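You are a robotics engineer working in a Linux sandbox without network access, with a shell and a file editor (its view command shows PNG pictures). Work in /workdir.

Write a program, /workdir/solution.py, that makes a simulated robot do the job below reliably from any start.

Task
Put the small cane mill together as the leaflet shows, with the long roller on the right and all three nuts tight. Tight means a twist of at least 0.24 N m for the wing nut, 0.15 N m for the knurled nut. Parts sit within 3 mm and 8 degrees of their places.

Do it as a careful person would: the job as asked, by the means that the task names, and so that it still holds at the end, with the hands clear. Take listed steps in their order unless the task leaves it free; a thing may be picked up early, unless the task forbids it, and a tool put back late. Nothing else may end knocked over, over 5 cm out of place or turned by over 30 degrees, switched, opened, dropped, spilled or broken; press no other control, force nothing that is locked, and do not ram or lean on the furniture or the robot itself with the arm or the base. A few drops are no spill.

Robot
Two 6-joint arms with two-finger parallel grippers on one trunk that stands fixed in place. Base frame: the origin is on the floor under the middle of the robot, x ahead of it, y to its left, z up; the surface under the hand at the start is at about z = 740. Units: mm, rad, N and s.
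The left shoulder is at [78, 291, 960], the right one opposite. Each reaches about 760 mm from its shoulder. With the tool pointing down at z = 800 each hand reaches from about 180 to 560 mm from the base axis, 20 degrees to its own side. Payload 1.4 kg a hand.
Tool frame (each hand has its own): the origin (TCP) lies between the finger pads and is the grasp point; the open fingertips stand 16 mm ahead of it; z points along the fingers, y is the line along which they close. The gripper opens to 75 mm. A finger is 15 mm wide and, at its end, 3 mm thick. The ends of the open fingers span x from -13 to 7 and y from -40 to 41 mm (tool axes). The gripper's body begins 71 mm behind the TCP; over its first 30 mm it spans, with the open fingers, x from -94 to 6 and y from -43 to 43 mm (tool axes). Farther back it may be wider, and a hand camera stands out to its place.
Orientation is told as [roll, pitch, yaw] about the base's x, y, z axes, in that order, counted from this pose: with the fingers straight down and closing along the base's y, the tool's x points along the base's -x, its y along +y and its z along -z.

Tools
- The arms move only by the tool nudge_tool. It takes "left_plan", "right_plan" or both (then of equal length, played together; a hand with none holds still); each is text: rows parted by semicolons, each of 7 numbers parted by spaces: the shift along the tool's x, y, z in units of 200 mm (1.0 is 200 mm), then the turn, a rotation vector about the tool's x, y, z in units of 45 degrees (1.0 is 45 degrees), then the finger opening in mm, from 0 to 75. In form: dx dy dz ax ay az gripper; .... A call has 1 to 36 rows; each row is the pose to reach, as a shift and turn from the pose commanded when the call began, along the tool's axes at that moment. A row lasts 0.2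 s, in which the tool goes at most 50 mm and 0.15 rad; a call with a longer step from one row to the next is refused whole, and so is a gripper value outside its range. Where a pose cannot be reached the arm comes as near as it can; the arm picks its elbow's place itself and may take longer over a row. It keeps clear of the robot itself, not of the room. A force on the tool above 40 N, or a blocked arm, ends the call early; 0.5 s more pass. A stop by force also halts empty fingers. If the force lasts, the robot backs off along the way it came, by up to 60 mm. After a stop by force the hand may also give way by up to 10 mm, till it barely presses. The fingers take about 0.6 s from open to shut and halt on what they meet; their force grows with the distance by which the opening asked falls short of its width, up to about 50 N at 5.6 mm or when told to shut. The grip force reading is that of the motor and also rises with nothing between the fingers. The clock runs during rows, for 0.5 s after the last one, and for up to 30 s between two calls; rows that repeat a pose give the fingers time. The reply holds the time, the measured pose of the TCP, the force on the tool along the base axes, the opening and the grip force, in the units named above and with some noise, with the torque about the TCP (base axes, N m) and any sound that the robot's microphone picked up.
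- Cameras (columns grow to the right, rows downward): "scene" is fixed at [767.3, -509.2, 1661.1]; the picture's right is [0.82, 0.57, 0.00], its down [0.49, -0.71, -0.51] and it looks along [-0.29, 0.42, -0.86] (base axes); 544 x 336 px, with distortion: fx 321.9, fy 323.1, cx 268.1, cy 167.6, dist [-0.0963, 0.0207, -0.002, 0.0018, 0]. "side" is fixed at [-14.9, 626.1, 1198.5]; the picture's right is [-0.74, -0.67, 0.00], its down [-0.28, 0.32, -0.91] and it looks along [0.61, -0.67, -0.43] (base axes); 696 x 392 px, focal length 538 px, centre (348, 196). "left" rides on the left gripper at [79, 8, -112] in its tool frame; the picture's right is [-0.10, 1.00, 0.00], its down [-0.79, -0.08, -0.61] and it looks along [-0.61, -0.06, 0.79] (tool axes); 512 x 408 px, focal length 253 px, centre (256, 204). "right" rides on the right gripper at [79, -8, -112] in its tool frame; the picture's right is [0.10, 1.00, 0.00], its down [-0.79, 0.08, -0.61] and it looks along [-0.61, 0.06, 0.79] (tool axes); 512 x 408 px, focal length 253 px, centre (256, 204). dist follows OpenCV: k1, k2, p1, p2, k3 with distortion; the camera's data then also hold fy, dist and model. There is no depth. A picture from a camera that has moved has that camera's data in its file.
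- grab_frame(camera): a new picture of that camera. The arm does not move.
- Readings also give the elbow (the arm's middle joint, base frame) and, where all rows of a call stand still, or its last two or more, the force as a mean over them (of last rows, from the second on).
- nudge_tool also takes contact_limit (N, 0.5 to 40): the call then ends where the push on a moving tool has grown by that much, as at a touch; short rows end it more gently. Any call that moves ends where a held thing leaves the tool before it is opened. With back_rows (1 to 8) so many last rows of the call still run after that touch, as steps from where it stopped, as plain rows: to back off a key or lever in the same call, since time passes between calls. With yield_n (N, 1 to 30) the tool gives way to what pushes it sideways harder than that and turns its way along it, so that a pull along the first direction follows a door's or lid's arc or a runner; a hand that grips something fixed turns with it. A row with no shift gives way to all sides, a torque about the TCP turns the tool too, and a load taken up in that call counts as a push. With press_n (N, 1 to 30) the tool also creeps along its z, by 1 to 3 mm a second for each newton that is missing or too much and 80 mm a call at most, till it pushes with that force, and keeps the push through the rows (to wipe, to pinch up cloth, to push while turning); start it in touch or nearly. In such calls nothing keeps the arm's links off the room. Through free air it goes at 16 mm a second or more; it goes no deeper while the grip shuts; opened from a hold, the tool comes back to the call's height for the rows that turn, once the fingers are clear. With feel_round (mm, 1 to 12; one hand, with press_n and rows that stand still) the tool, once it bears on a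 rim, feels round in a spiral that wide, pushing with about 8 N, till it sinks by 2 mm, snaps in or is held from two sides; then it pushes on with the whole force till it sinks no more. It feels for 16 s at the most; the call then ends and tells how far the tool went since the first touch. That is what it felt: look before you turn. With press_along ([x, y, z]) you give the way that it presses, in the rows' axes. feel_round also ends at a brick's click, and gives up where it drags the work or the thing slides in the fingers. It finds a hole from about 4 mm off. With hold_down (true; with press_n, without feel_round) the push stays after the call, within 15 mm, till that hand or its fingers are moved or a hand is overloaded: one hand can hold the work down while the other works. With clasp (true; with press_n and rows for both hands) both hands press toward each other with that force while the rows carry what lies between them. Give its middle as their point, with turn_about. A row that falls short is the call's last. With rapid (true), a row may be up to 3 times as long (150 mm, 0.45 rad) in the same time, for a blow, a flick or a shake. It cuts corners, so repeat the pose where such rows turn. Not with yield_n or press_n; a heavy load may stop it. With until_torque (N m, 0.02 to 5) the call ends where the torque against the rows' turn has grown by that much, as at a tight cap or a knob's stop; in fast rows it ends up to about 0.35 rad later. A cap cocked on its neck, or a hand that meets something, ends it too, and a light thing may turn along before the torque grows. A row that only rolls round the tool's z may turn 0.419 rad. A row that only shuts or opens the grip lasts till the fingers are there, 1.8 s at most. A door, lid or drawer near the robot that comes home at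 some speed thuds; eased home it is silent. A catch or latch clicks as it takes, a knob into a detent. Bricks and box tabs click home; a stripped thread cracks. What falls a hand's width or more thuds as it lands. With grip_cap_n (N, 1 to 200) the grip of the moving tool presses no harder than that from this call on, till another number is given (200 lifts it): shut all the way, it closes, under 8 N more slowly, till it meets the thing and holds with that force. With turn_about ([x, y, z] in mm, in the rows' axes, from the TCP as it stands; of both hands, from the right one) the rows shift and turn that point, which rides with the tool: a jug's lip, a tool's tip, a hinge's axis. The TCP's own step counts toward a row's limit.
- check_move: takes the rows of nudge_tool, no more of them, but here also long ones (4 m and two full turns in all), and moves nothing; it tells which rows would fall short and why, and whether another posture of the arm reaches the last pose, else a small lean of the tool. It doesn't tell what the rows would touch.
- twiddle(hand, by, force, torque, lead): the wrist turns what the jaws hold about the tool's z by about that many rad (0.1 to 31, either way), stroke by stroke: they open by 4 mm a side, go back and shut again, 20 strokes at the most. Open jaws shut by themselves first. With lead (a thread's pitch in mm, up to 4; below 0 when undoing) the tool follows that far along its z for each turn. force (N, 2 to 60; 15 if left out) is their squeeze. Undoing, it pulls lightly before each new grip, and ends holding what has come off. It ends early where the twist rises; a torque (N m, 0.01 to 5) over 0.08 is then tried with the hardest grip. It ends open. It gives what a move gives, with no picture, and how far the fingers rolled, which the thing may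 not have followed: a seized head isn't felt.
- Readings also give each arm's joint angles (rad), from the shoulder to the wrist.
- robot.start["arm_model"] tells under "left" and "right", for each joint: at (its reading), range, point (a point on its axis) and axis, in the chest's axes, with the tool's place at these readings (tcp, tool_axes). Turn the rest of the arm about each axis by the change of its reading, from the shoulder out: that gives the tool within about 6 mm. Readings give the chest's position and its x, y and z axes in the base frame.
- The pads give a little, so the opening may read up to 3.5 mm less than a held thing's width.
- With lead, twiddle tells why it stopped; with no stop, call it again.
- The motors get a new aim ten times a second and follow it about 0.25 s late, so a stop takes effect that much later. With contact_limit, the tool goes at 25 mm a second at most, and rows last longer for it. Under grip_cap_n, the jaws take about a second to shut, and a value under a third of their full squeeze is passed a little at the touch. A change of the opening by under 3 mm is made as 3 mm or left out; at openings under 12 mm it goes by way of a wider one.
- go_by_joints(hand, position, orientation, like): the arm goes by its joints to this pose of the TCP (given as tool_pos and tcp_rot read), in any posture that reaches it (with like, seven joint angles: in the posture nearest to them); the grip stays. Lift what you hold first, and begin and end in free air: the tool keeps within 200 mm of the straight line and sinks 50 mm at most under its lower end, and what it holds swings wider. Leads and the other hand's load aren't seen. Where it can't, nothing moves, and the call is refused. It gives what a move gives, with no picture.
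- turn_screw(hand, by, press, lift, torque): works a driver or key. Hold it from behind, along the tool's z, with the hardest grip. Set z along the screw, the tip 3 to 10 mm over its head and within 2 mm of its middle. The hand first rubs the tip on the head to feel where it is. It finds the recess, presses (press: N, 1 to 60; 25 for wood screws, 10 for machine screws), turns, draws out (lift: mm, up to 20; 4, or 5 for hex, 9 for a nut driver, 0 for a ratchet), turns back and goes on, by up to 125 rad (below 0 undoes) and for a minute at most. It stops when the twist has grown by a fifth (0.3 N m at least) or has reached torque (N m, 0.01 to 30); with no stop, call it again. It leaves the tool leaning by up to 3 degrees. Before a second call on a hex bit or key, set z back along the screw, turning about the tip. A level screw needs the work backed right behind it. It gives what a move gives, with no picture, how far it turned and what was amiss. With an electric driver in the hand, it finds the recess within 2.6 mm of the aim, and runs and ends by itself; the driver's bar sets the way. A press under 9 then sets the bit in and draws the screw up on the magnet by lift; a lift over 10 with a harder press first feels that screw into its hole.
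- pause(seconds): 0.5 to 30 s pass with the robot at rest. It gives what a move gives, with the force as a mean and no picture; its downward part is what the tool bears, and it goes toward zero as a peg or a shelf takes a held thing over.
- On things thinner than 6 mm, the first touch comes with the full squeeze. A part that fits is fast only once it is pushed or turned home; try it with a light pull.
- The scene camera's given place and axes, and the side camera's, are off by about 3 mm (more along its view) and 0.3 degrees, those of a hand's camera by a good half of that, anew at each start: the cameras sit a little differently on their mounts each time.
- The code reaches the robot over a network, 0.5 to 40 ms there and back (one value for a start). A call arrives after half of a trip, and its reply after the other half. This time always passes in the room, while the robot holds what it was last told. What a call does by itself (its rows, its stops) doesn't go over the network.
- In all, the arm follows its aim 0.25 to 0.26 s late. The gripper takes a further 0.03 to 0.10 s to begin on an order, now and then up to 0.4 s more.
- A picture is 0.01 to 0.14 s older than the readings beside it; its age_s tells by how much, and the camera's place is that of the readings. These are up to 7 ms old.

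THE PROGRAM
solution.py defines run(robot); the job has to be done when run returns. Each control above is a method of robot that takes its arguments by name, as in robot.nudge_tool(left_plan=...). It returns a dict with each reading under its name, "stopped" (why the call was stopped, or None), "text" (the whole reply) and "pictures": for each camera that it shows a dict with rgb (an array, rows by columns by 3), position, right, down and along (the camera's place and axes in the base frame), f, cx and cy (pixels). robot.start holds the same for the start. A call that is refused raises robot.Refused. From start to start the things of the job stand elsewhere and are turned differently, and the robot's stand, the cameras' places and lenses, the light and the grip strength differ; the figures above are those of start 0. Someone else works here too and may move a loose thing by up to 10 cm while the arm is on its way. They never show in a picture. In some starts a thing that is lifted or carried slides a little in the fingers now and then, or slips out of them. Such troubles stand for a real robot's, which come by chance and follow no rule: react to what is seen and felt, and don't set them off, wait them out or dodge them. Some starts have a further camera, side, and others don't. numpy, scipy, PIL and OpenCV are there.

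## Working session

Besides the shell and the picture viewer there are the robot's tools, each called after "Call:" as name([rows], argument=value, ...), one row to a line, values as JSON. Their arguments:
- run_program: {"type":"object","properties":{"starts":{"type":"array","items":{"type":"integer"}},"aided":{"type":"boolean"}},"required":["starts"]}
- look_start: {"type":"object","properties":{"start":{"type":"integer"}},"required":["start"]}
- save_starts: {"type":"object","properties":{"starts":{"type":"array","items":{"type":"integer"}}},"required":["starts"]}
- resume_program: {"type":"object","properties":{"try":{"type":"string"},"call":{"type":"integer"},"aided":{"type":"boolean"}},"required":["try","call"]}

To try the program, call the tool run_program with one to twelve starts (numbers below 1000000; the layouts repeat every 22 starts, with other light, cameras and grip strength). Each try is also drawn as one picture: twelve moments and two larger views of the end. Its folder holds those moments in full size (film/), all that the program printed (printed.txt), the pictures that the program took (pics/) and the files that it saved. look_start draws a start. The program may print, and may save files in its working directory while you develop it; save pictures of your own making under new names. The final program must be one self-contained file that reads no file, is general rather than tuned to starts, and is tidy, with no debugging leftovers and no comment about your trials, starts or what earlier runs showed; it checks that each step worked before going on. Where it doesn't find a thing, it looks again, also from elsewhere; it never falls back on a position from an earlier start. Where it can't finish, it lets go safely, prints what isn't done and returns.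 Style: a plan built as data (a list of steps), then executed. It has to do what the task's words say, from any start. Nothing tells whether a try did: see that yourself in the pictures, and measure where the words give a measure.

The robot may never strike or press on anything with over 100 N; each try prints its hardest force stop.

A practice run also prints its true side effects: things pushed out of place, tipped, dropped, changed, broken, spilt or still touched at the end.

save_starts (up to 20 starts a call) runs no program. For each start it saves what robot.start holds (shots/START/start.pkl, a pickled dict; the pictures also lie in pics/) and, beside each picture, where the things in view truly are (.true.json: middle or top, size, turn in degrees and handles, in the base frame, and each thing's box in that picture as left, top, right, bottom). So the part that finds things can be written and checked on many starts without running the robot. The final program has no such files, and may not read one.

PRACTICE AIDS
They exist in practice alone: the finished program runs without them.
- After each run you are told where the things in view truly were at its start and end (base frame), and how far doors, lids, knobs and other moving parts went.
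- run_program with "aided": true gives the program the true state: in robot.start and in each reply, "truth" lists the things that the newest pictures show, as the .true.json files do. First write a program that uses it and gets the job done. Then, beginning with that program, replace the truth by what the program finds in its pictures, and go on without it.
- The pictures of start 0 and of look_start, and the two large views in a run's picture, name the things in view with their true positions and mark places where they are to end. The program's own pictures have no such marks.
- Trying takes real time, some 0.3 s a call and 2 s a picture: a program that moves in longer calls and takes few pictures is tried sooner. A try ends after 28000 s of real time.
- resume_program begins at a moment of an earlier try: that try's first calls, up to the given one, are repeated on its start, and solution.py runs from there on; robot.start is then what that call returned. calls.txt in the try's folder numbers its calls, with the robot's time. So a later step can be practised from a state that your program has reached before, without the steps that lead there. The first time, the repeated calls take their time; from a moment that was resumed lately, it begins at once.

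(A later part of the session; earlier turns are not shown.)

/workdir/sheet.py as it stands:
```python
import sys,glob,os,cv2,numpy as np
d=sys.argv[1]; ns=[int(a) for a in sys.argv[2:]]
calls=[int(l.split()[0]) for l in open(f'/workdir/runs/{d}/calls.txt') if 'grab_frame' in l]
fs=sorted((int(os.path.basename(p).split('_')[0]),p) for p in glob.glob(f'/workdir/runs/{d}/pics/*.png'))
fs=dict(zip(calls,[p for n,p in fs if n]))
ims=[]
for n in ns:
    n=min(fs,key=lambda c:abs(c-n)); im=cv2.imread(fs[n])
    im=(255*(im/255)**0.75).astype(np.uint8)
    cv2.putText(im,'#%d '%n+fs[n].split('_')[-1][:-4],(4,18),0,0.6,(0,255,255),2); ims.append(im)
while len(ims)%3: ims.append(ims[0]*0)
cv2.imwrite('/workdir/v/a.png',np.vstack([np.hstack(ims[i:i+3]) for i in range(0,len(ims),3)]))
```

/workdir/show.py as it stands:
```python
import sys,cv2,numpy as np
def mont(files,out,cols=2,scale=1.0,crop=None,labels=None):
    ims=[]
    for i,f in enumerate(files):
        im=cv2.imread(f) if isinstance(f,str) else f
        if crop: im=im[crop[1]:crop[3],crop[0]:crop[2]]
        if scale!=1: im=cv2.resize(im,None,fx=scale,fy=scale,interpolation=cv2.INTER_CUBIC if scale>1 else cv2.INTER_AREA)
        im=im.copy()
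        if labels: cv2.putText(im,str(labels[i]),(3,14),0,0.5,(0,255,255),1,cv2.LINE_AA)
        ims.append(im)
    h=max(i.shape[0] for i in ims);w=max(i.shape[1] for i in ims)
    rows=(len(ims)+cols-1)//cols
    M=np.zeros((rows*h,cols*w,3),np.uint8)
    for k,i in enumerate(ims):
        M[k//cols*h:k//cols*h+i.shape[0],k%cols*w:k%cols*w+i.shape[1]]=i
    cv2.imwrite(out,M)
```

View /workdir/v/s88.png

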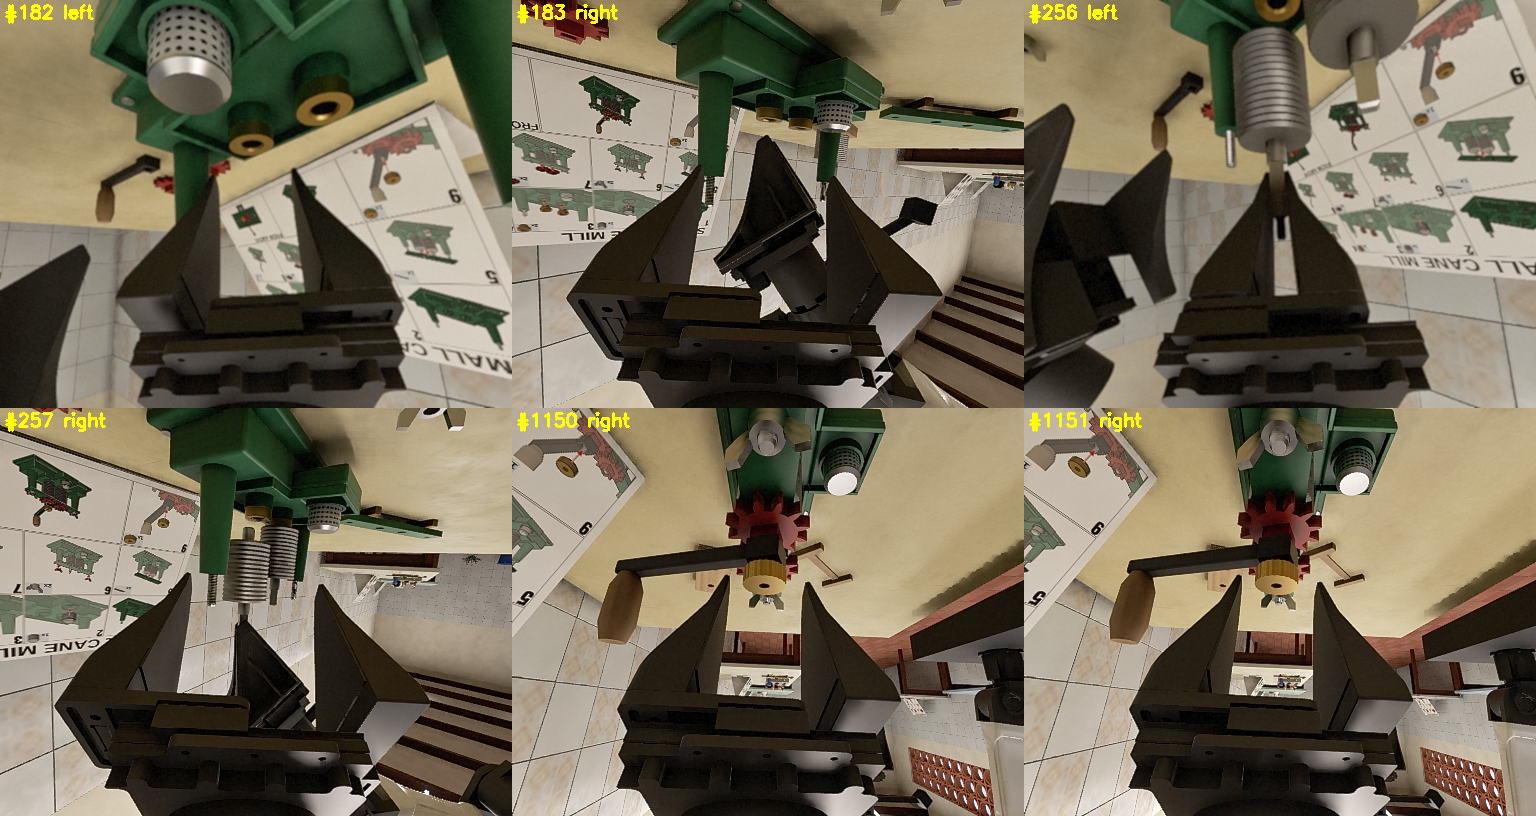

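View /workdir/v/s91.png

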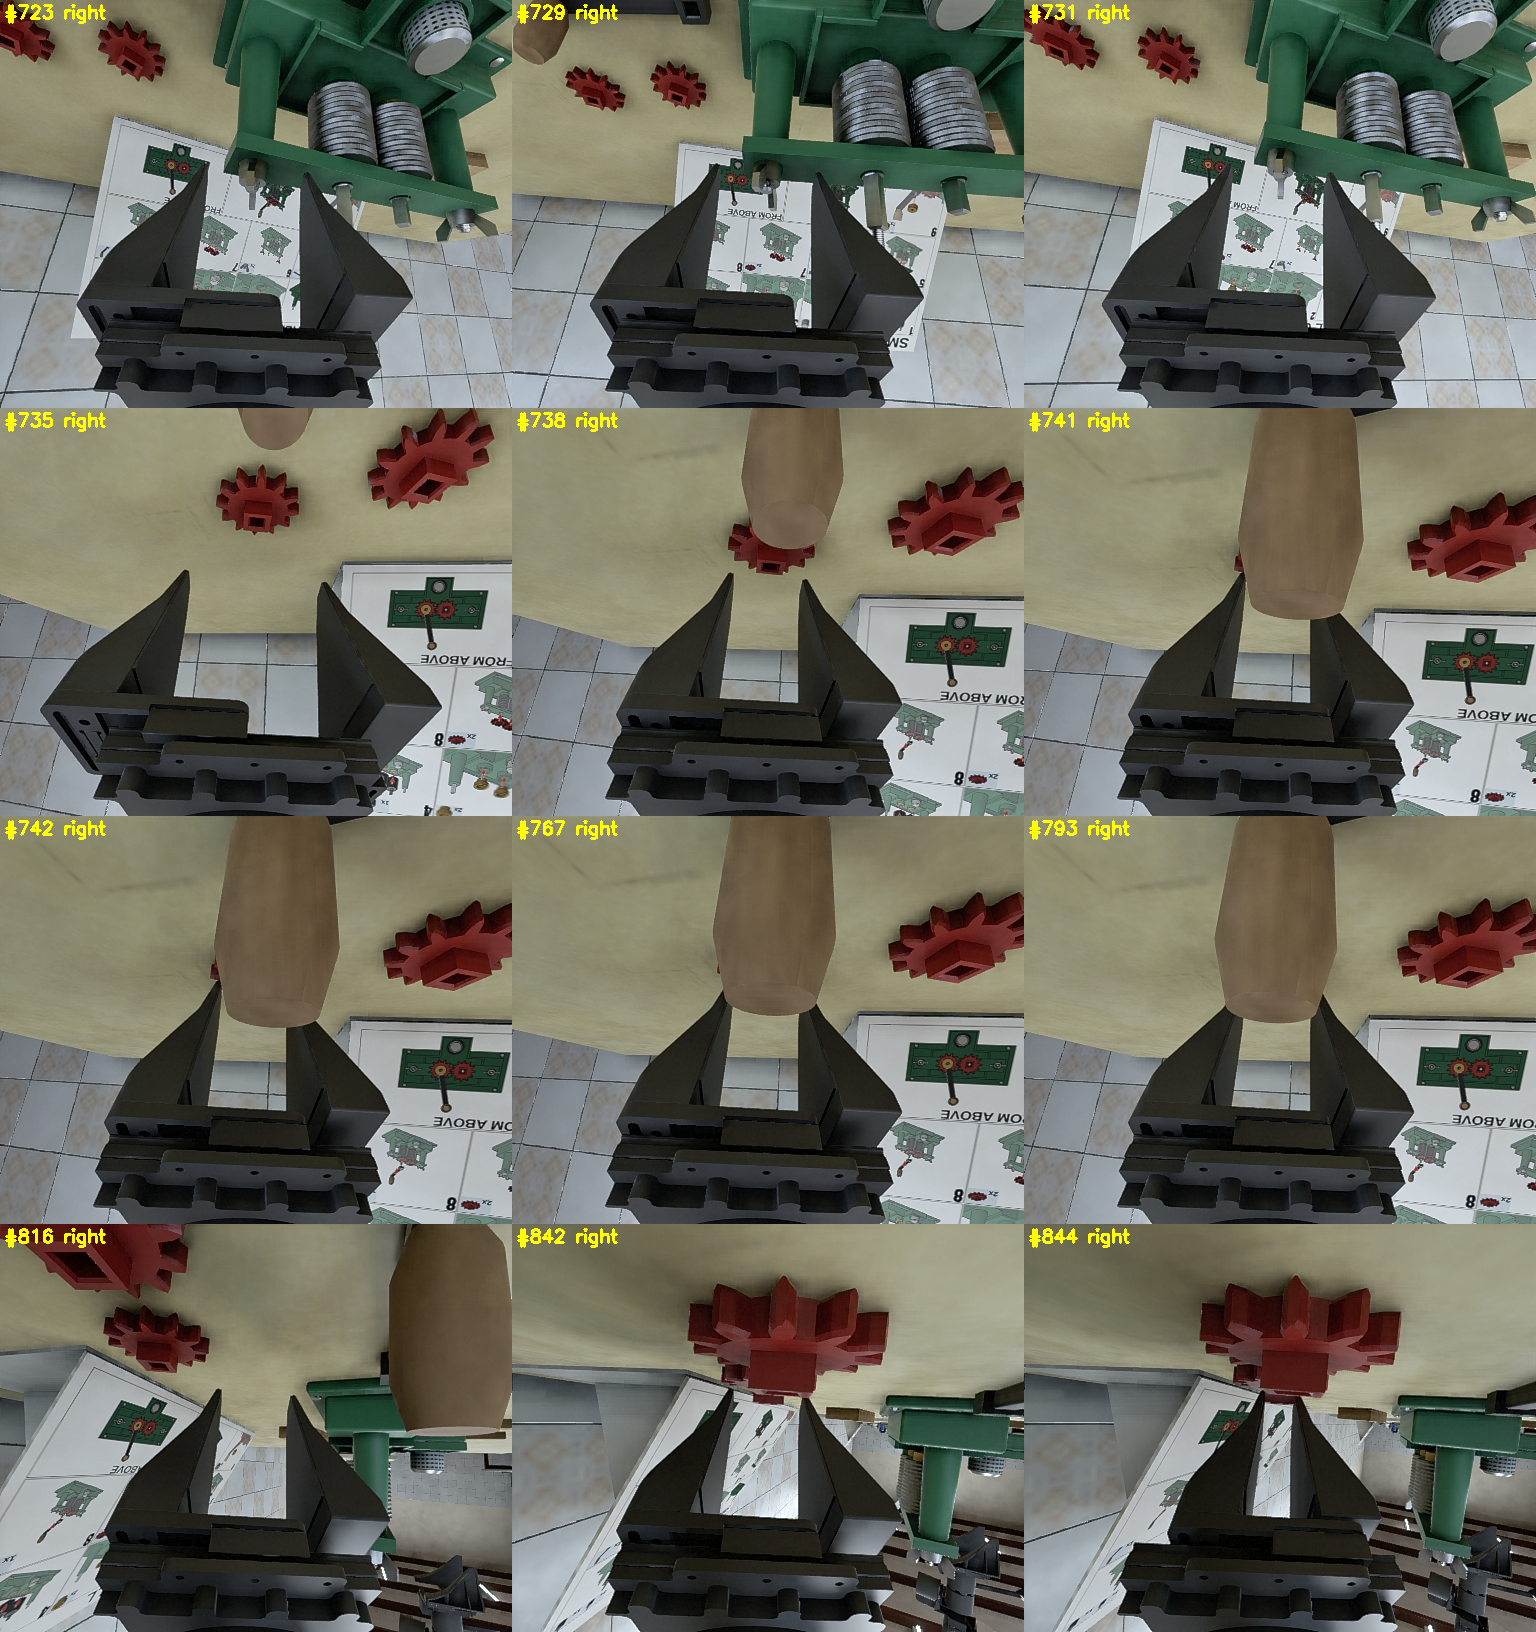

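```bash
cd /workdir; grep -n "^class Room" mill.py; sed -n "$(grep -n '^class Room' mill.py | cut -d: -f1),1580p" mill.py; cat plan2.py | head -60
```

```text
1392:class Room:
class Room:
    """Tells how far a hand, and what it holds, stays from everything else."""

    REACH = 40.0
    LEAST = np.array([[-0.4, -0.4, 5, 5], [-0.3, -0.3, 4, 4]])
    COMFORT = np.array([[12, 12, 28, 28], [0, 0, 14, 14]])

    def __init__(self, world, arm, opening=None, ignore=None, alone=False):
        self.parts = hand_parts(arm, opening or arm.opening)
        if arm.held and arm.held is not ignore:
            self.parts.append((arm.held.shape, arm.held.local))
        others = [] if alone else arm.partner.parts
        self.bodies = [(thing.shape, inverse(thing.pose)) for thing in world.things + others
                       if thing is not arm.held and thing is not ignore]

    def reserve(self, arm, opening, T):
        """Keeps free the place that another hand will take at this pose."""
        self.bodies += [(shape, inverse(T @ local)) for shape, local in hand_parts(arm, opening)]

    def gap(self, part, P):
        least = self.REACH
        for shape, back in self.bodies:
            if np.linalg.norm(apply(back @ P, part.centre) - shape.centre) < shape.radius + part.radius + least:
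                least = min(least, shape.gap(apply(back @ P, part.skin), max(least, 0)))
        return least

    def gaps(self, T):
        """The free space round each of the hand's parts, and half its height, with the tool at this pose."""
        placed = [(part, T @ local) for part, local in self.parts]
        return np.array([[self.gap(part, P) for part, P in placed],
                         [((part.skin @ P[2, :3]).min() + P[2, 3] - TABLE) / 2 for part, P in placed]])

    def crowding(self, T):
        gaps = self.gaps(T)[:, :4]
        return np.inf if (gaps < self.LEAST).any() else ((np.maximum(self.COMFORT - gaps, 0) / 7) ** 2).sum()


def ranked(options, extra):
    """The (cost, choice) pairs, cheapest first, once each choice's extra cost is added; that is worked out only as needed."""
    queue = sorted((cost, index, False, choice) for index, (cost, choice) in enumerate(options))
    while queue and queue[0][0] < np.inf:
        cost, index, complete, choice = heapq.heappop(queue)
        if complete:
            yield cost, choice
        else:
            heapq.heappush(queue, (cost + extra(choice), index, True, choice))


def cheapest(options, extra):
    return next(ranked(options, extra), (np.inf, None))


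def stride(arm, a, b, pace):
    """Postures from a to b, at most about this many millimetres apart and closer at both ends."""
    step = difference(arm.linkage.forward(a), arm.linkage.forward(b))
    count = int(1.5 * max(np.linalg.norm(step[:3]), 250 * np.linalg.norm(step[3:]), 200 * abs(b - a).max()) / pace) + 1
    return [a + (b - a) * (1 - np.cos(angle)) / 2 for angle in np.linspace(0, np.pi, count + 1)[1:]]


def raised(arm, q, level):
    """A posture with the tool lifted to this height, and drawn in as far as that takes."""
    T = arm.true_pose(q)
    if level < T[2, 3] + 5:
        return q
    inward = unit((arm.linkage.foot - T[:3, 3]) * [1, 1, 0])
    postures = [arm.posture(shifted(T, (level - T[2, 3]) * UP + way * inward)) for way in range(0, 150, 10)]
    return Linkage.within(next((each for each in postures if each[2] > min(q[2], 0.75)), postures[-1]), 0.07)


def backed_off(arm, q):
    """A posture with the tool drawn back along the fingers and out to the arm's own side."""
    T = arm.true_pose(q)
    return Linkage.within(arm.posture(shifted(T, -50 * T[:3, 2] + [0, -50 * arm.linkage.sign, 0])), 0.07)


def feasible(world, arm, postures, afterwards=()):
    """Asks the robot whether the arm can go through these postures, and the other arm then through those."""
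    other = arm.partner
    postures = postures[::-1][::1 + len(postures) // 30][::-1]
    plans = arm.plan((q, arm.grip) for q in postures + postures[-1:] * len(afterwards))
    if afterwards:
        plans.update(other.plan((q, other.grip) for q in [other.aim] * len(postures) + afterwards))
    return not any('fall short' in key for key in world.robot.check_move(**plans))


def route(world, arm, goal, opening, afterwards):
    """The lowest way to a true pose that keeps clear of everything: the postures on the way up, and those after."""
    rooms, start, end = (Room(world, arm), Room(world, arm, opening)), arm.q, arm.posture(goal)
    ends = [(T[:3, 3], room.gaps(T)) for room, T in zip(rooms, (arm.pose, goal))]
    home = arm.posture(parking(arm))

    def postures(corners, pace):
        return [q for a, b in zip(corners, corners[1:]) if a is not b for q in stride(arm, a, b, pace)]

    def squeeze(legs):
        worst = 0
        for room, q in ((room, q) for room, leg in zip(rooms, legs) for q in postures(leg, 22)):
            T = arm.true_pose(q)
            needed = np.min([gaps + 0.25 * np.linalg.norm(T[:3, 3] - at) - 3 for at, gaps in ends], 0)
            worst = max(worst, (np.minimum(needed, 22) - room.gaps(T)).max())
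            if worst > 12:
                return np.inf
        return worst

    low, ways = min(at[2] for at, _ in ends), []
    for out, back in ((start, end), (backed_off(arm, start), end), (start, backed_off(arm, end))):
        for level, via in itertools.product(np.arange(low, max(low, 1080) + 1, 25), ([], [home])):
            cost, top = 0.01 * (level - low) + 3 * len(via) + 4 * (out is not start or back is not end), raised(arm, out, level)
            ways.append((cost, ([start, out, top], [top, *via, raised(arm, back, level), back, end])))
    for _, legs in itertools.islice(ranked(ways, squeeze), 8 if afterwards else 24):
        up, onward = (postures(leg, 30) for leg in legs)
        if feasible(world, arm, up + onward, afterwards):
            return up, onward
    return None


def go_to_any(world, arm, choices, opening=None, afterwards=()):
    """Goes to the first of the (cost, pose) pairs to which there is a way; tells whether there was one."""
    for _, goal in itertools.islice(choices, 8):
        way = route(world, arm, goal, opening, afterwards)
        if way:
            arm.follow(way[0] + way[1], [arm.grip] * len(way[0]) + [opening or arm.grip] * len(way[1]))
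            return True
    return False


def travel(world, arm, goal, opening=None):
    if not go_to_any(world, arm, [(0, goal)], opening):
        raise Trouble(f'no free way for the {arm.side} arm')


def parking(arm):
    return pose((300, -380 * arm.linkage.sign, 1020), tool_axes(0, 0))


def parked(arm):
    return np.linalg.norm(arm.position - parking(arm)[:3, 3]) < 40


def park(world, arm):
    if arm is not world.steadying and not arm.held and not parked(arm):
        travel(world, arm, parking(arm), 75)
        arm.jump(arm.aim)


def clear_hands(world):
    for arm in world.arms:
        park(world, arm)


def overlook(world, arm, point, side=0, height=220):
    """Brings this arm's camera over a point, which then shows clear of the fingers."""
    options, room = [], Room(world, arm, 75)
    for turn, tilt, extra in itertools.product(range(-60, 61, 20), range(-12, 55, 6), (0, 40, 80)):
        R = tool_axes(bearing(arm, point) + turn * DEG, tilt * DEG)
        sight, eye = R @ [-0.34, 0, 0.94], R @ arm.camera.local[:3, 3]
        T = pose(point + sight * (eye[2] + height + extra) / sight[2] - eye, R)
        options.append((strain(arm, T) + abs(tilt - abs(side) / 2) / 15 + abs(turn - side) / 20 + extra / 40, T))
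    return go_to_any(world, arm, ranked(options, lambda T: 0 if room.gaps(T).min() > 22 else np.inf), 75)


def watch(world, arm, point, depth=0):
    """Brings this arm's camera to where it sees the point well, while the other hand may go down by the depth."""
    other = arm.partner
    room, across = Room(world, arm, 75), unit(point - other.camera.position)
    screens = list(room.bodies)
    for rise in (-depth, 35):
        room.reserve(other, other.opening + GAPE, shifted(other.pose, rise * UP))
    ring = point + np.array([(12 * np.cos(a), 12 * np.sin(a), 3) for a in np.arange(8) * np.pi / 4])

    def view(T):
        eye = apply(T, arm.camera.local[:3, 3])
        hidden = sum(shape.hides(apply(back, ring), apply(back, eye), 2) for shape, back in screens) > 0
        least = min(room.gaps(T).min(), room.REACH)
        wrists = (each.linkage.chain(q)[1][3:5] for each, q in ((arm, arm.posture(T)), (other, other.q)))
        apart = cdist(*wrists).min()
        return np.inf if least < 18 or apart < 150 else 6 * hidden.mean() + (room.REACH - least) / 8 + max(0, 210 - apart) / 20

    options = []
    for turn, tilt, ahead in itertools.product(range(-75, 76, 15), range(0, 61, 12), (80, 110, 140, 180)):
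        R = tool_axes(bearing(arm, point) + turn * DEG, tilt * DEG)
        T = pose(point - ahead * R[:, 2], R)
        alike = unit(point - apply(T, arm.camera.local[:3, 3])) @ across
        options.append((strain(arm, T) / 2 + ahead / 50 + 5 * alike ** 2 + abs(tilt - 30) / 30, T))
    closer = np.array([-8, 8 * other.linkage.sign, 0])
    afterwards = [other.posture(shifted(other.pose, closer + rise * UP)) for rise in (0, 30, -depth)]
    return go_to_any(world, arm, ranked(options, view), 75, afterwards)


from plan1 import *
rg=np.random.default_rng(int(sys.argv[1])); N=int(sys.argv[2]); kinds=sys.argv[3:]
seats={s.details[0].kind:s.details[0] for s in PLAN if s.action is fit_part}
for i in range(N):
    k=int(rg.choice([0,1,2,5,7,8,9,12,13,14,17,18,19,21])); kind=rg.choice(kinds or ['strainer','bush','short roller','long roller','crank']); w,m=mk(k); t=w.loose(kind)[0]
    L=lies(kind,True)[1:]; lie=L[rg.integers(len(L))]; room=Room(w,w.left,ignore=t,alone=True)
    while True:
        T=flat_pose(*(t.position[:2]+rg.uniform(0,.6)*(m.position-t.position)[:2]+rg.normal(size=2)*40),TABLE,rg.uniform(-3.14,3.14))@lie
        if room.gap(t.shape,T)>8: break
    t.put(None,T,[0]*6); seat=seats[kind]._replace(shaft=None); out=[]; t0=time.time()
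    for n in range(7):
        end=Place(w,t,[m.pose@g for g in goals_for(w,seat)],GRIPS[kind],2,max(40,seat.rim+10-seat.place[2]))
        try: c,last=plan_next(w,t,end,True)
        except Trouble as e: out.append('XXXX'); break
        a,b=upright(t.pose)@c.tool,c.goal@c.tool
        out.append('%s%.0f h%.0f t%.0f>h%.0f t%.0f L%.0f'%(c.arm.side[0],c.cost,heading_of(a)/DEG,tilt_of(a)/DEG,heading_of(b)/DEG,tilt_of(b)/DEG,lean_of(c.goal)/DEG)+('' if last else ' @%.0f,%.0f'%tuple(apply(c.goal,t.shape.heart)[:2])))
        if last: break
        t.put(None,c.goal,[0]*6)
        if not('roller' in kind and not fallen(c.goal)):
            ax=np.cross(UP,c.goal[:3,2]); h=apply(c.goal,t.shape.heart); l=lean_of(c.goal)
            tgt=min([0]+[f.lean*DEG for f in STANCES[kind].falls],key=lambda x:abs(x-l+.1))
            t.put(None,shifted(t.shape.resting(rot(unit(ax)*(tgt-l))@c.goal[:3,:3]),[h[0],h[1],TABLE]),[0]*6)
    print(k,kind,'%.0f'%(lean_of(T)/DEG),apply(T,t.shape.heart)[:2].round(0),'%.0fs'%(time.time()-t0),' | '.join(out),flush=True)
```

```bash
cd /workdir && awk '$2>1330 && $2<1560 {printf "%s(%d,%s) ", $1,$2,substr($4,1,2)}' runs/081_start90/calls.txt; echo; cat dev.py | head -70; cat sub.py; ls src
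```

```text
671(1331,nu) 672(1334,nu) 673(1337,nu) 674(1337,gr) 675(1338,gr) 676(1340,nu) 677(1341,nu) 678(1342,nu) 679(1344,nu) 680(1345,nu) 681(1345,gr) 682(1345,gr) 683(1347,nu) 684(1349,nu) 685(1349,gr) 686(1349,gr) 687(1350,ch) 688(1355,nu) 689(1356,go) 690(1357,ch) 691(1362,nu) 692(1362,gr) 693(1364,ch) 694(1365,nu) 695(1365,gr) 696(1367,nu) 697(1370,nu) 698(1370,gr) 699(1373,nu) 700(1373,gr) 701(1376,nu) 702(1376,gr) 703(1380,nu) 704(1380,gr) 705(1383,nu) 706(1383,gr) 707(1386,nu) 708(1386,gr) 709(1388,nu) 710(1389,ch) 711(1394,nu) 712(1395,go) 713(1396,ch) 714(1401,nu) 715(1401,gr) 716(1403,ch) 717(1406,nu) 718(1406,gr) 719(1407,nu) 720(1411,nu) 721(1411,gr) 722(1414,nu) 723(1414,gr) 724(1415,nu) 725(1415,gr) 726(1419,nu) 727(1421,nu) 728(1421,gr) 729(1422,ch) 730(1427,nu) 731(1427,gr) 732(1430,nu) 733(1432,nu) 734(1434,nu) 735(1436,nu) 736(1436,gr) 737(1438,ch) 738(1441,nu) 739(1441,gr) 740(1442,ch) 741(1444,nu) 742(1444,gr) 743(1445,nu) 744(1448,nu) 745(1448,gr) 746(1451,nu) 747(1451,gr) 748(1453,nu) 749(1453,gr) 750(1456,nu) 751(1456,gr) 752(1457,ch) 753(1463,nu) 754(1463,gr) 755(1466,nu) 756(1467,ch) 757(1472,nu) 758(1472,gr) 759(1473,gr) 760(1476,nu) 761(1479,nu) 762(1479,gr) 763(1479,gr) 764(1482,nu) 765(1485,nu) 766(1485,gr) 767(1485,gr) 768(1488,nu) 769(1489,nu) 770(1490,nu) 771(1491,nu) 772(1492,nu) 773(1494,nu) 774(1495,nu) 775(1495,gr) 776(1495,gr) 777(1497,nu) 778(1499,nu) 779(1501,nu) 780(1501,gr) 781(1501,gr) 782(1502,ch) 783(1507,nu) 784(1508,go) 785(1509,ch) 786(1514,nu) 787(1514,gr) 788(1515,ch) 789(1517,nu) 790(1517,gr) 791(1519,nu) 792(1522,nu) 793(1522,gr) 794(1525,nu) 795(1525,gr) 796(1529,nu) 797(1529,gr) 798(1530,nu) 799(1530,gr) 800(1533,nu) 801(1533,gr) 802(1534,ch) 803(1537,nu) 804(1537,gr) 805(1540,nu) 806(1542,nu) 807(1544,nu) 808(1548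,nu) 809(1548,gr) 810(1550,ch) 811(1554,nu) 812(1554,gr) 813(1556,ch) 814(1557,nu) 815(1557,gr) 816(1559,nu) 
import os; os.environ['OPENBLAS_NUM_THREADS']='1'
import sys,pickle,time,copy; sys.path.insert(0,'/workdir')
import mill
from mill import *
from show import mont
np.set_printoptions(precision=2,suppress=True,linewidth=220)
NAMES={'brass bush':'bush','short roller':'short roller','long roller':'long roller','mill gear':'gear','bridge plate':'plate','mill crank':'crank','drain strainer':'strainer','wing nut':'wing nut','knurled nut':'knurled nut','bridge rest':'rest','drilled block':'block'}
def true_pose(t):
    k=NAMES.get(t['name']); T=flat_pose(*t['centre'][:2],t['foot_top_z'][0],t['yaw']*DEG)
    return k,(T@pose([-52,0,0]) if k=='crank' else T)
def overlay(w,pic,scale=2,things=None,box=None):
    im=cv2.resize((255*(pic.rgb[:,:,::-1]/255.)**.6).astype(np.uint8),None,fx=scale,fy=scale,interpolation=cv2.INTER_CUBIC)
    for t in things or w.things+pic.camera.parent.fingers:
        f=w.fitter(pic,t.shape,t); f.MOST=900; P=f.visible(t.pose)[0]
        for p in (pic.project(apply(t.pose,P))[0]+.5)*scale-.5: cv2.circle(im,(int(p[0]*16),int(p[1]*16)),int(min(16,5*scale)),(255,0,255),-1,cv2.LINE_AA,4)
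    im=np.ascontiguousarray(im[::-1,::-1])
    return im if box is None else im[int(box[1]*scale):int(box[3]*scale),int(box[0]*scale):int(box[2]*scale)]
class Fake:
    def __init__(s,start): s.start=start
def replay(w,e):
    a=getattr(w,e['side']); a.q,a.aim,a.opening=e['q'],e['aim'],e['opening']
    for f,s in zip(a.fingers,(-.5,.5)): f.local=pose((0,s*a.opening,0))
    a.catch_up(); return a,Picture(e['pic'],a.camera)
def truth_of(k):
    import json,glob
    return [true_pose(t) for t in json.load(open(f'/workdir/shots/{k%22}/pics/000_scene.true.json'))['things'] if t['name'] in NAMES]
def looks(run):
    import glob
    d=glob.glob(f'/workdir/runs/{int(run):03d}_*')[0]; L={}
    with open(d+'/looks.pkl','rb') as f:
        while True:
            try: e=pickle.load(f); L[e['n']]=e
            except EOFError: return L
class Cam: pass
def pic_of(e):
    c=Cam(); c.pose=e['cam']; return Picture(dict(rgb=cv2.imdecode(e['png'],1)[:,:,::-1],**e['lens']),c)
def screens(e,T): return [(SHAPES[a],b) for a,b in e['things']+e['hands'] if abs(b-T).max()>1e-6]
def draw(p,items,scr,s=4,centre=None,b=40,col=(255,0,255)):
    im=cv2.resize((255*(p.rgb[:,:,::-1]/255.)**.6).astype(np.uint8),None,fx=s,fy=s,interpolation=cv2.INTER_CUBIC)
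    for k,T in items:
        f=Fitter(p,SHAPES[k],[x for x in scr if abs(x[1]-T).max()>1e-6]); f.MOST=700 if k=='mill' else 260
        for x in (p.project(apply(T,f.visible(T)[0]))[0]+.5)*s-.5: cv2.circle(im,(int(x[0]*16),int(x[1]*16)),16,col,-1,cv2.LINE_AA,4)
    if centre is not None:
        u=np.clip(p.project(centre)[0],b,p.size-b); im=im[int((u[1]-b)*s):int((u[1]+b)*s),int((u[0]-b)*s):int((u[0]+b)*s)]
    return np.ascontiguousarray(im[::-1,::-1])
def sub(f,a,b,n=1):
    import glob
    f=glob.glob(f'/workdir/src/{f}*')[0] if f[0].isdigit() else f
    s=open(f).read(); assert a in s,(f,a); open(f,'w').write(s.replace(a,b,n))
def span(f,a,b,new):
    import glob
    f=glob.glob(f'/workdir/src/{f}*')[0] if f[0].isdigit() else f
    s=open(f).read(); i=s.index(a); j=s.index(b,i+1) if b else len(s); open(f,'w').write(s[:i]+new+s[j:])
00_head.py
10_geometry.py
20_shapes.py
30_sight.py
40_belief.py
50_arm.py
60_world.py
70_routes.py
75_grips.py
80_handling.py
85_fitting.py
90_nuts.py
95_plan.py
```

```bash
cd /workdir && python3 sheet.py 081_start90 695 698 702 708 718 723 && cp v/a.png v/s90.png; cat plan1.py; grep -n "def hides" -B2 -A22 mill.py; grep -n "^class Shape" -A75 mill.py | grep -nE "def |skin|heart|centre"; grep -n "Place(\|place_of(\|crowding" mill.py
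```

```text
from dev import *
M=pickle.load(open('mills.pkl','rb'))
def ht(T): return round(heading_of(T)/DEG),round(np.arccos(-T[2,2])/DEG)
FULL=os.environ.get('FULL')
def mk(k):
    w=World(Fake(pickle.load(open(f'shots/{k}/start.pkl','rb'))),[])
    w.admit(w.mill,None,M[k%22],[0]*6)
    for n,T in truth_of(k): w.admit(getattr(w,n) if n in('rest','block') else Thing(w.belief,n),None,T,[0]*6)
    return w,w.mill
if __name__=='__main__':
  for k in [int(a) for a in sys.argv[1:]] or range(22):
    w,m=mk(k); out=[]; t0=time.time()
    for st in PLAN:
        if st.action is tighten:
            seat=st.details[0]
            try: s=plan_sweep(w,seat,[a for a in w.arms if a is not w.steadying]); out.append('%s %d..%d/%d'%(s.arm.side[0],s.first/DEG,s.last/DEG,s.tilt/DEG))
            except Trouble: out.append('XX')
            w.fitted[seat].local[2,3]=seat.tight
        if st.action is hold_crank:
            def g(w,t,c): 
                T=tool_on(t,c); c.arm.q=c.arm.aim=c.arm.posture(T); out.append('hold %s %.0f %s'%(c.arm.side[0],c.cost,ht(T))); c.arm.glide=lambda *a:0
            mill.grasp=g
            try: hold_crank(w,*st.details)
            except Trouble: out.append('holdXX')
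        if st.action is not fit_part: continue
        seat=st.details[0]; kind=seat.kind; goals=goals_for(w,seat)
        def pl(t): return Place(w,t,[upright(t.pose)],GRIPS[kind]),Place(w,t,[m.pose@g for g in goals],GRIPS[kind],2,seat.rim+28-seat.place[2])
        c,t=min(((plan_carry(*pl(t)),t) for t in w.loose(kind)),key=lambda x:x[0].cost); s=''
        if c.cost>8:
            t1=time.time(); leg=plan_relay(w,t,pl(t)[1],c.cost-4); s='(%.0f>%s %.0fs)'%(c.cost,leg and '%s%.0f'%(leg.arm.side[0],leg.cost),time.time()-t1)
            if leg: t.put(None,upright(leg.goal),[0]*6); c=plan_carry(*pl(t))
        if FULL or s or c.cost>3.5: out.append(kind[:2]+s+(':X' if not c.arm else ':%s%.0f %d,%d/%d'%(c.arm.side[0],c.cost,ht(t.pose@c.tool)[0],*ht(c.goal@c.tool))))
        t.put(m,goals[0],[0]*6); w.fitted[seat]=t
    print(k,'%.0fs'%(time.time()-t0),'|'.join(out),flush=True)
328-        return self.depth(near.astype(np.float32)).min(initial=reach)
329-
330:    def hides(self, points, eye, grow=-0.25):
331-        """Which of the points this body, grown by so much, hides from the eye."""
332-        hidden = np.zeros(len(points), bool)
333-        rays, centre = unit(points - eye), self.centre - eye
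334-        near = np.flatnonzero(centre @ centre - (rays @ centre) ** 2 < (self.radius + 2 * abs(grow)) ** 2)
335-        if len(near):
336-            start = (self.planes[:, :3] @ eye + self.planes[:, 3] - grow).astype(np.float32)
337-            rate = (points[near] - eye).astype(np.float32) @ self.planes[:, :3].T
338-            cross = -start / np.where(rate == 0, 1e-9, rate)
339-            enter = np.maximum.reduceat(np.where(rate < 0, cross, 0), self.first, axis=1)
340-            leave = np.minimum.reduceat(np.where(rate >= 0, cross, 1), self.first, axis=1)
341-            hidden[near] = (enter < leave).any(1)
342-        return hidden
343-
344-    def edges(self, eye):
345-        """Points and tangents of the creases and outlines that face the eye."""
346-        points, tangents, face_a, face_b = self.creases.transpose(1, 0, 2)
347-        sight = unit(eye - points)
348-        facing = np.maximum((sight * face_a).sum(1), (sight * face_b).sum(1)) > 0.04
349-        found = [(points[facing], tangents[facing])]
350-        x, y, z, radius, slope = self.flanks.T
351-        grazing = (radius - slope * (eye[2] - z)) / np.hypot(eye[0] - x, eye[1] - y)
352-        shows = abs(grazing) < 0.95
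4:192-    def __init__(self, spacing=1.0):
9:197-    def paint(self, colour):
13:201-    def told_by(self, radius, height):
18:206-    def solid(self, points):
23:211-    def steps(self, length):
27:215-    def crease(self, points, tangents, face_a, face_b):
30:218-    def line(self, a, b, face_a, face_b):
34:222-    def circle(self, radius, centre, slope, facing):
38:226-        self.crease(centre + radius * out, np.cross(UP, out), side, facing * UP)
40:228-    def prism(self, outline, z0, z1, frame=np.eye(4)):
51:239-    def box(self, xs, ys, z0, z1):
55:243-    def lathe(self, profile, at=(0, 0)):
67:255-    def rod(self, radius, z0, z1, at=(0, 0)):
70:258-    def hole(self, radius, z, at=(0, 0), facing=1):
74:262-    def band(self, radius, z):
1424:    def crowding(self, T):
1661:            self.chosen[hold] = cheapest(self.options[hold], self.rooms[hold.arm, hold.grip.width].crowding)
1665:def place_of(world, thing, grips):
1669:    return Place(world, thing, [shifted(T, sunk * UP)], grips)
1713:    start, best = place_of(world, thing, table_grips(thing)), None
1717:        onward = plan_carry(Place(world, thing, [T], end.grips), end).cost
1718:        leg = onward < bound and plan_carry(start, Place(world, thing, [T], start.grips))
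1728:        end = Place(world, thing, list(spots), table_grips(thing))
1729:    carry = plan_carry(place_of(world, thing, end.grips), end)
1917:        return Place(world, thing, [world.mill.pose @ goal for goal in goals], GRIPS[kind], 2, rise)
1920:        start = place_of(world, thing, table_grips(thing))
2185:        carry = plan_hold(place_of(world, bush, [PUSH]))
2201:        carry = plan_hold(place_of(world, roller, GRIPS[seat.kind]))
2342:    place = place_of(world, crank, KNOB_GRIPS)
```

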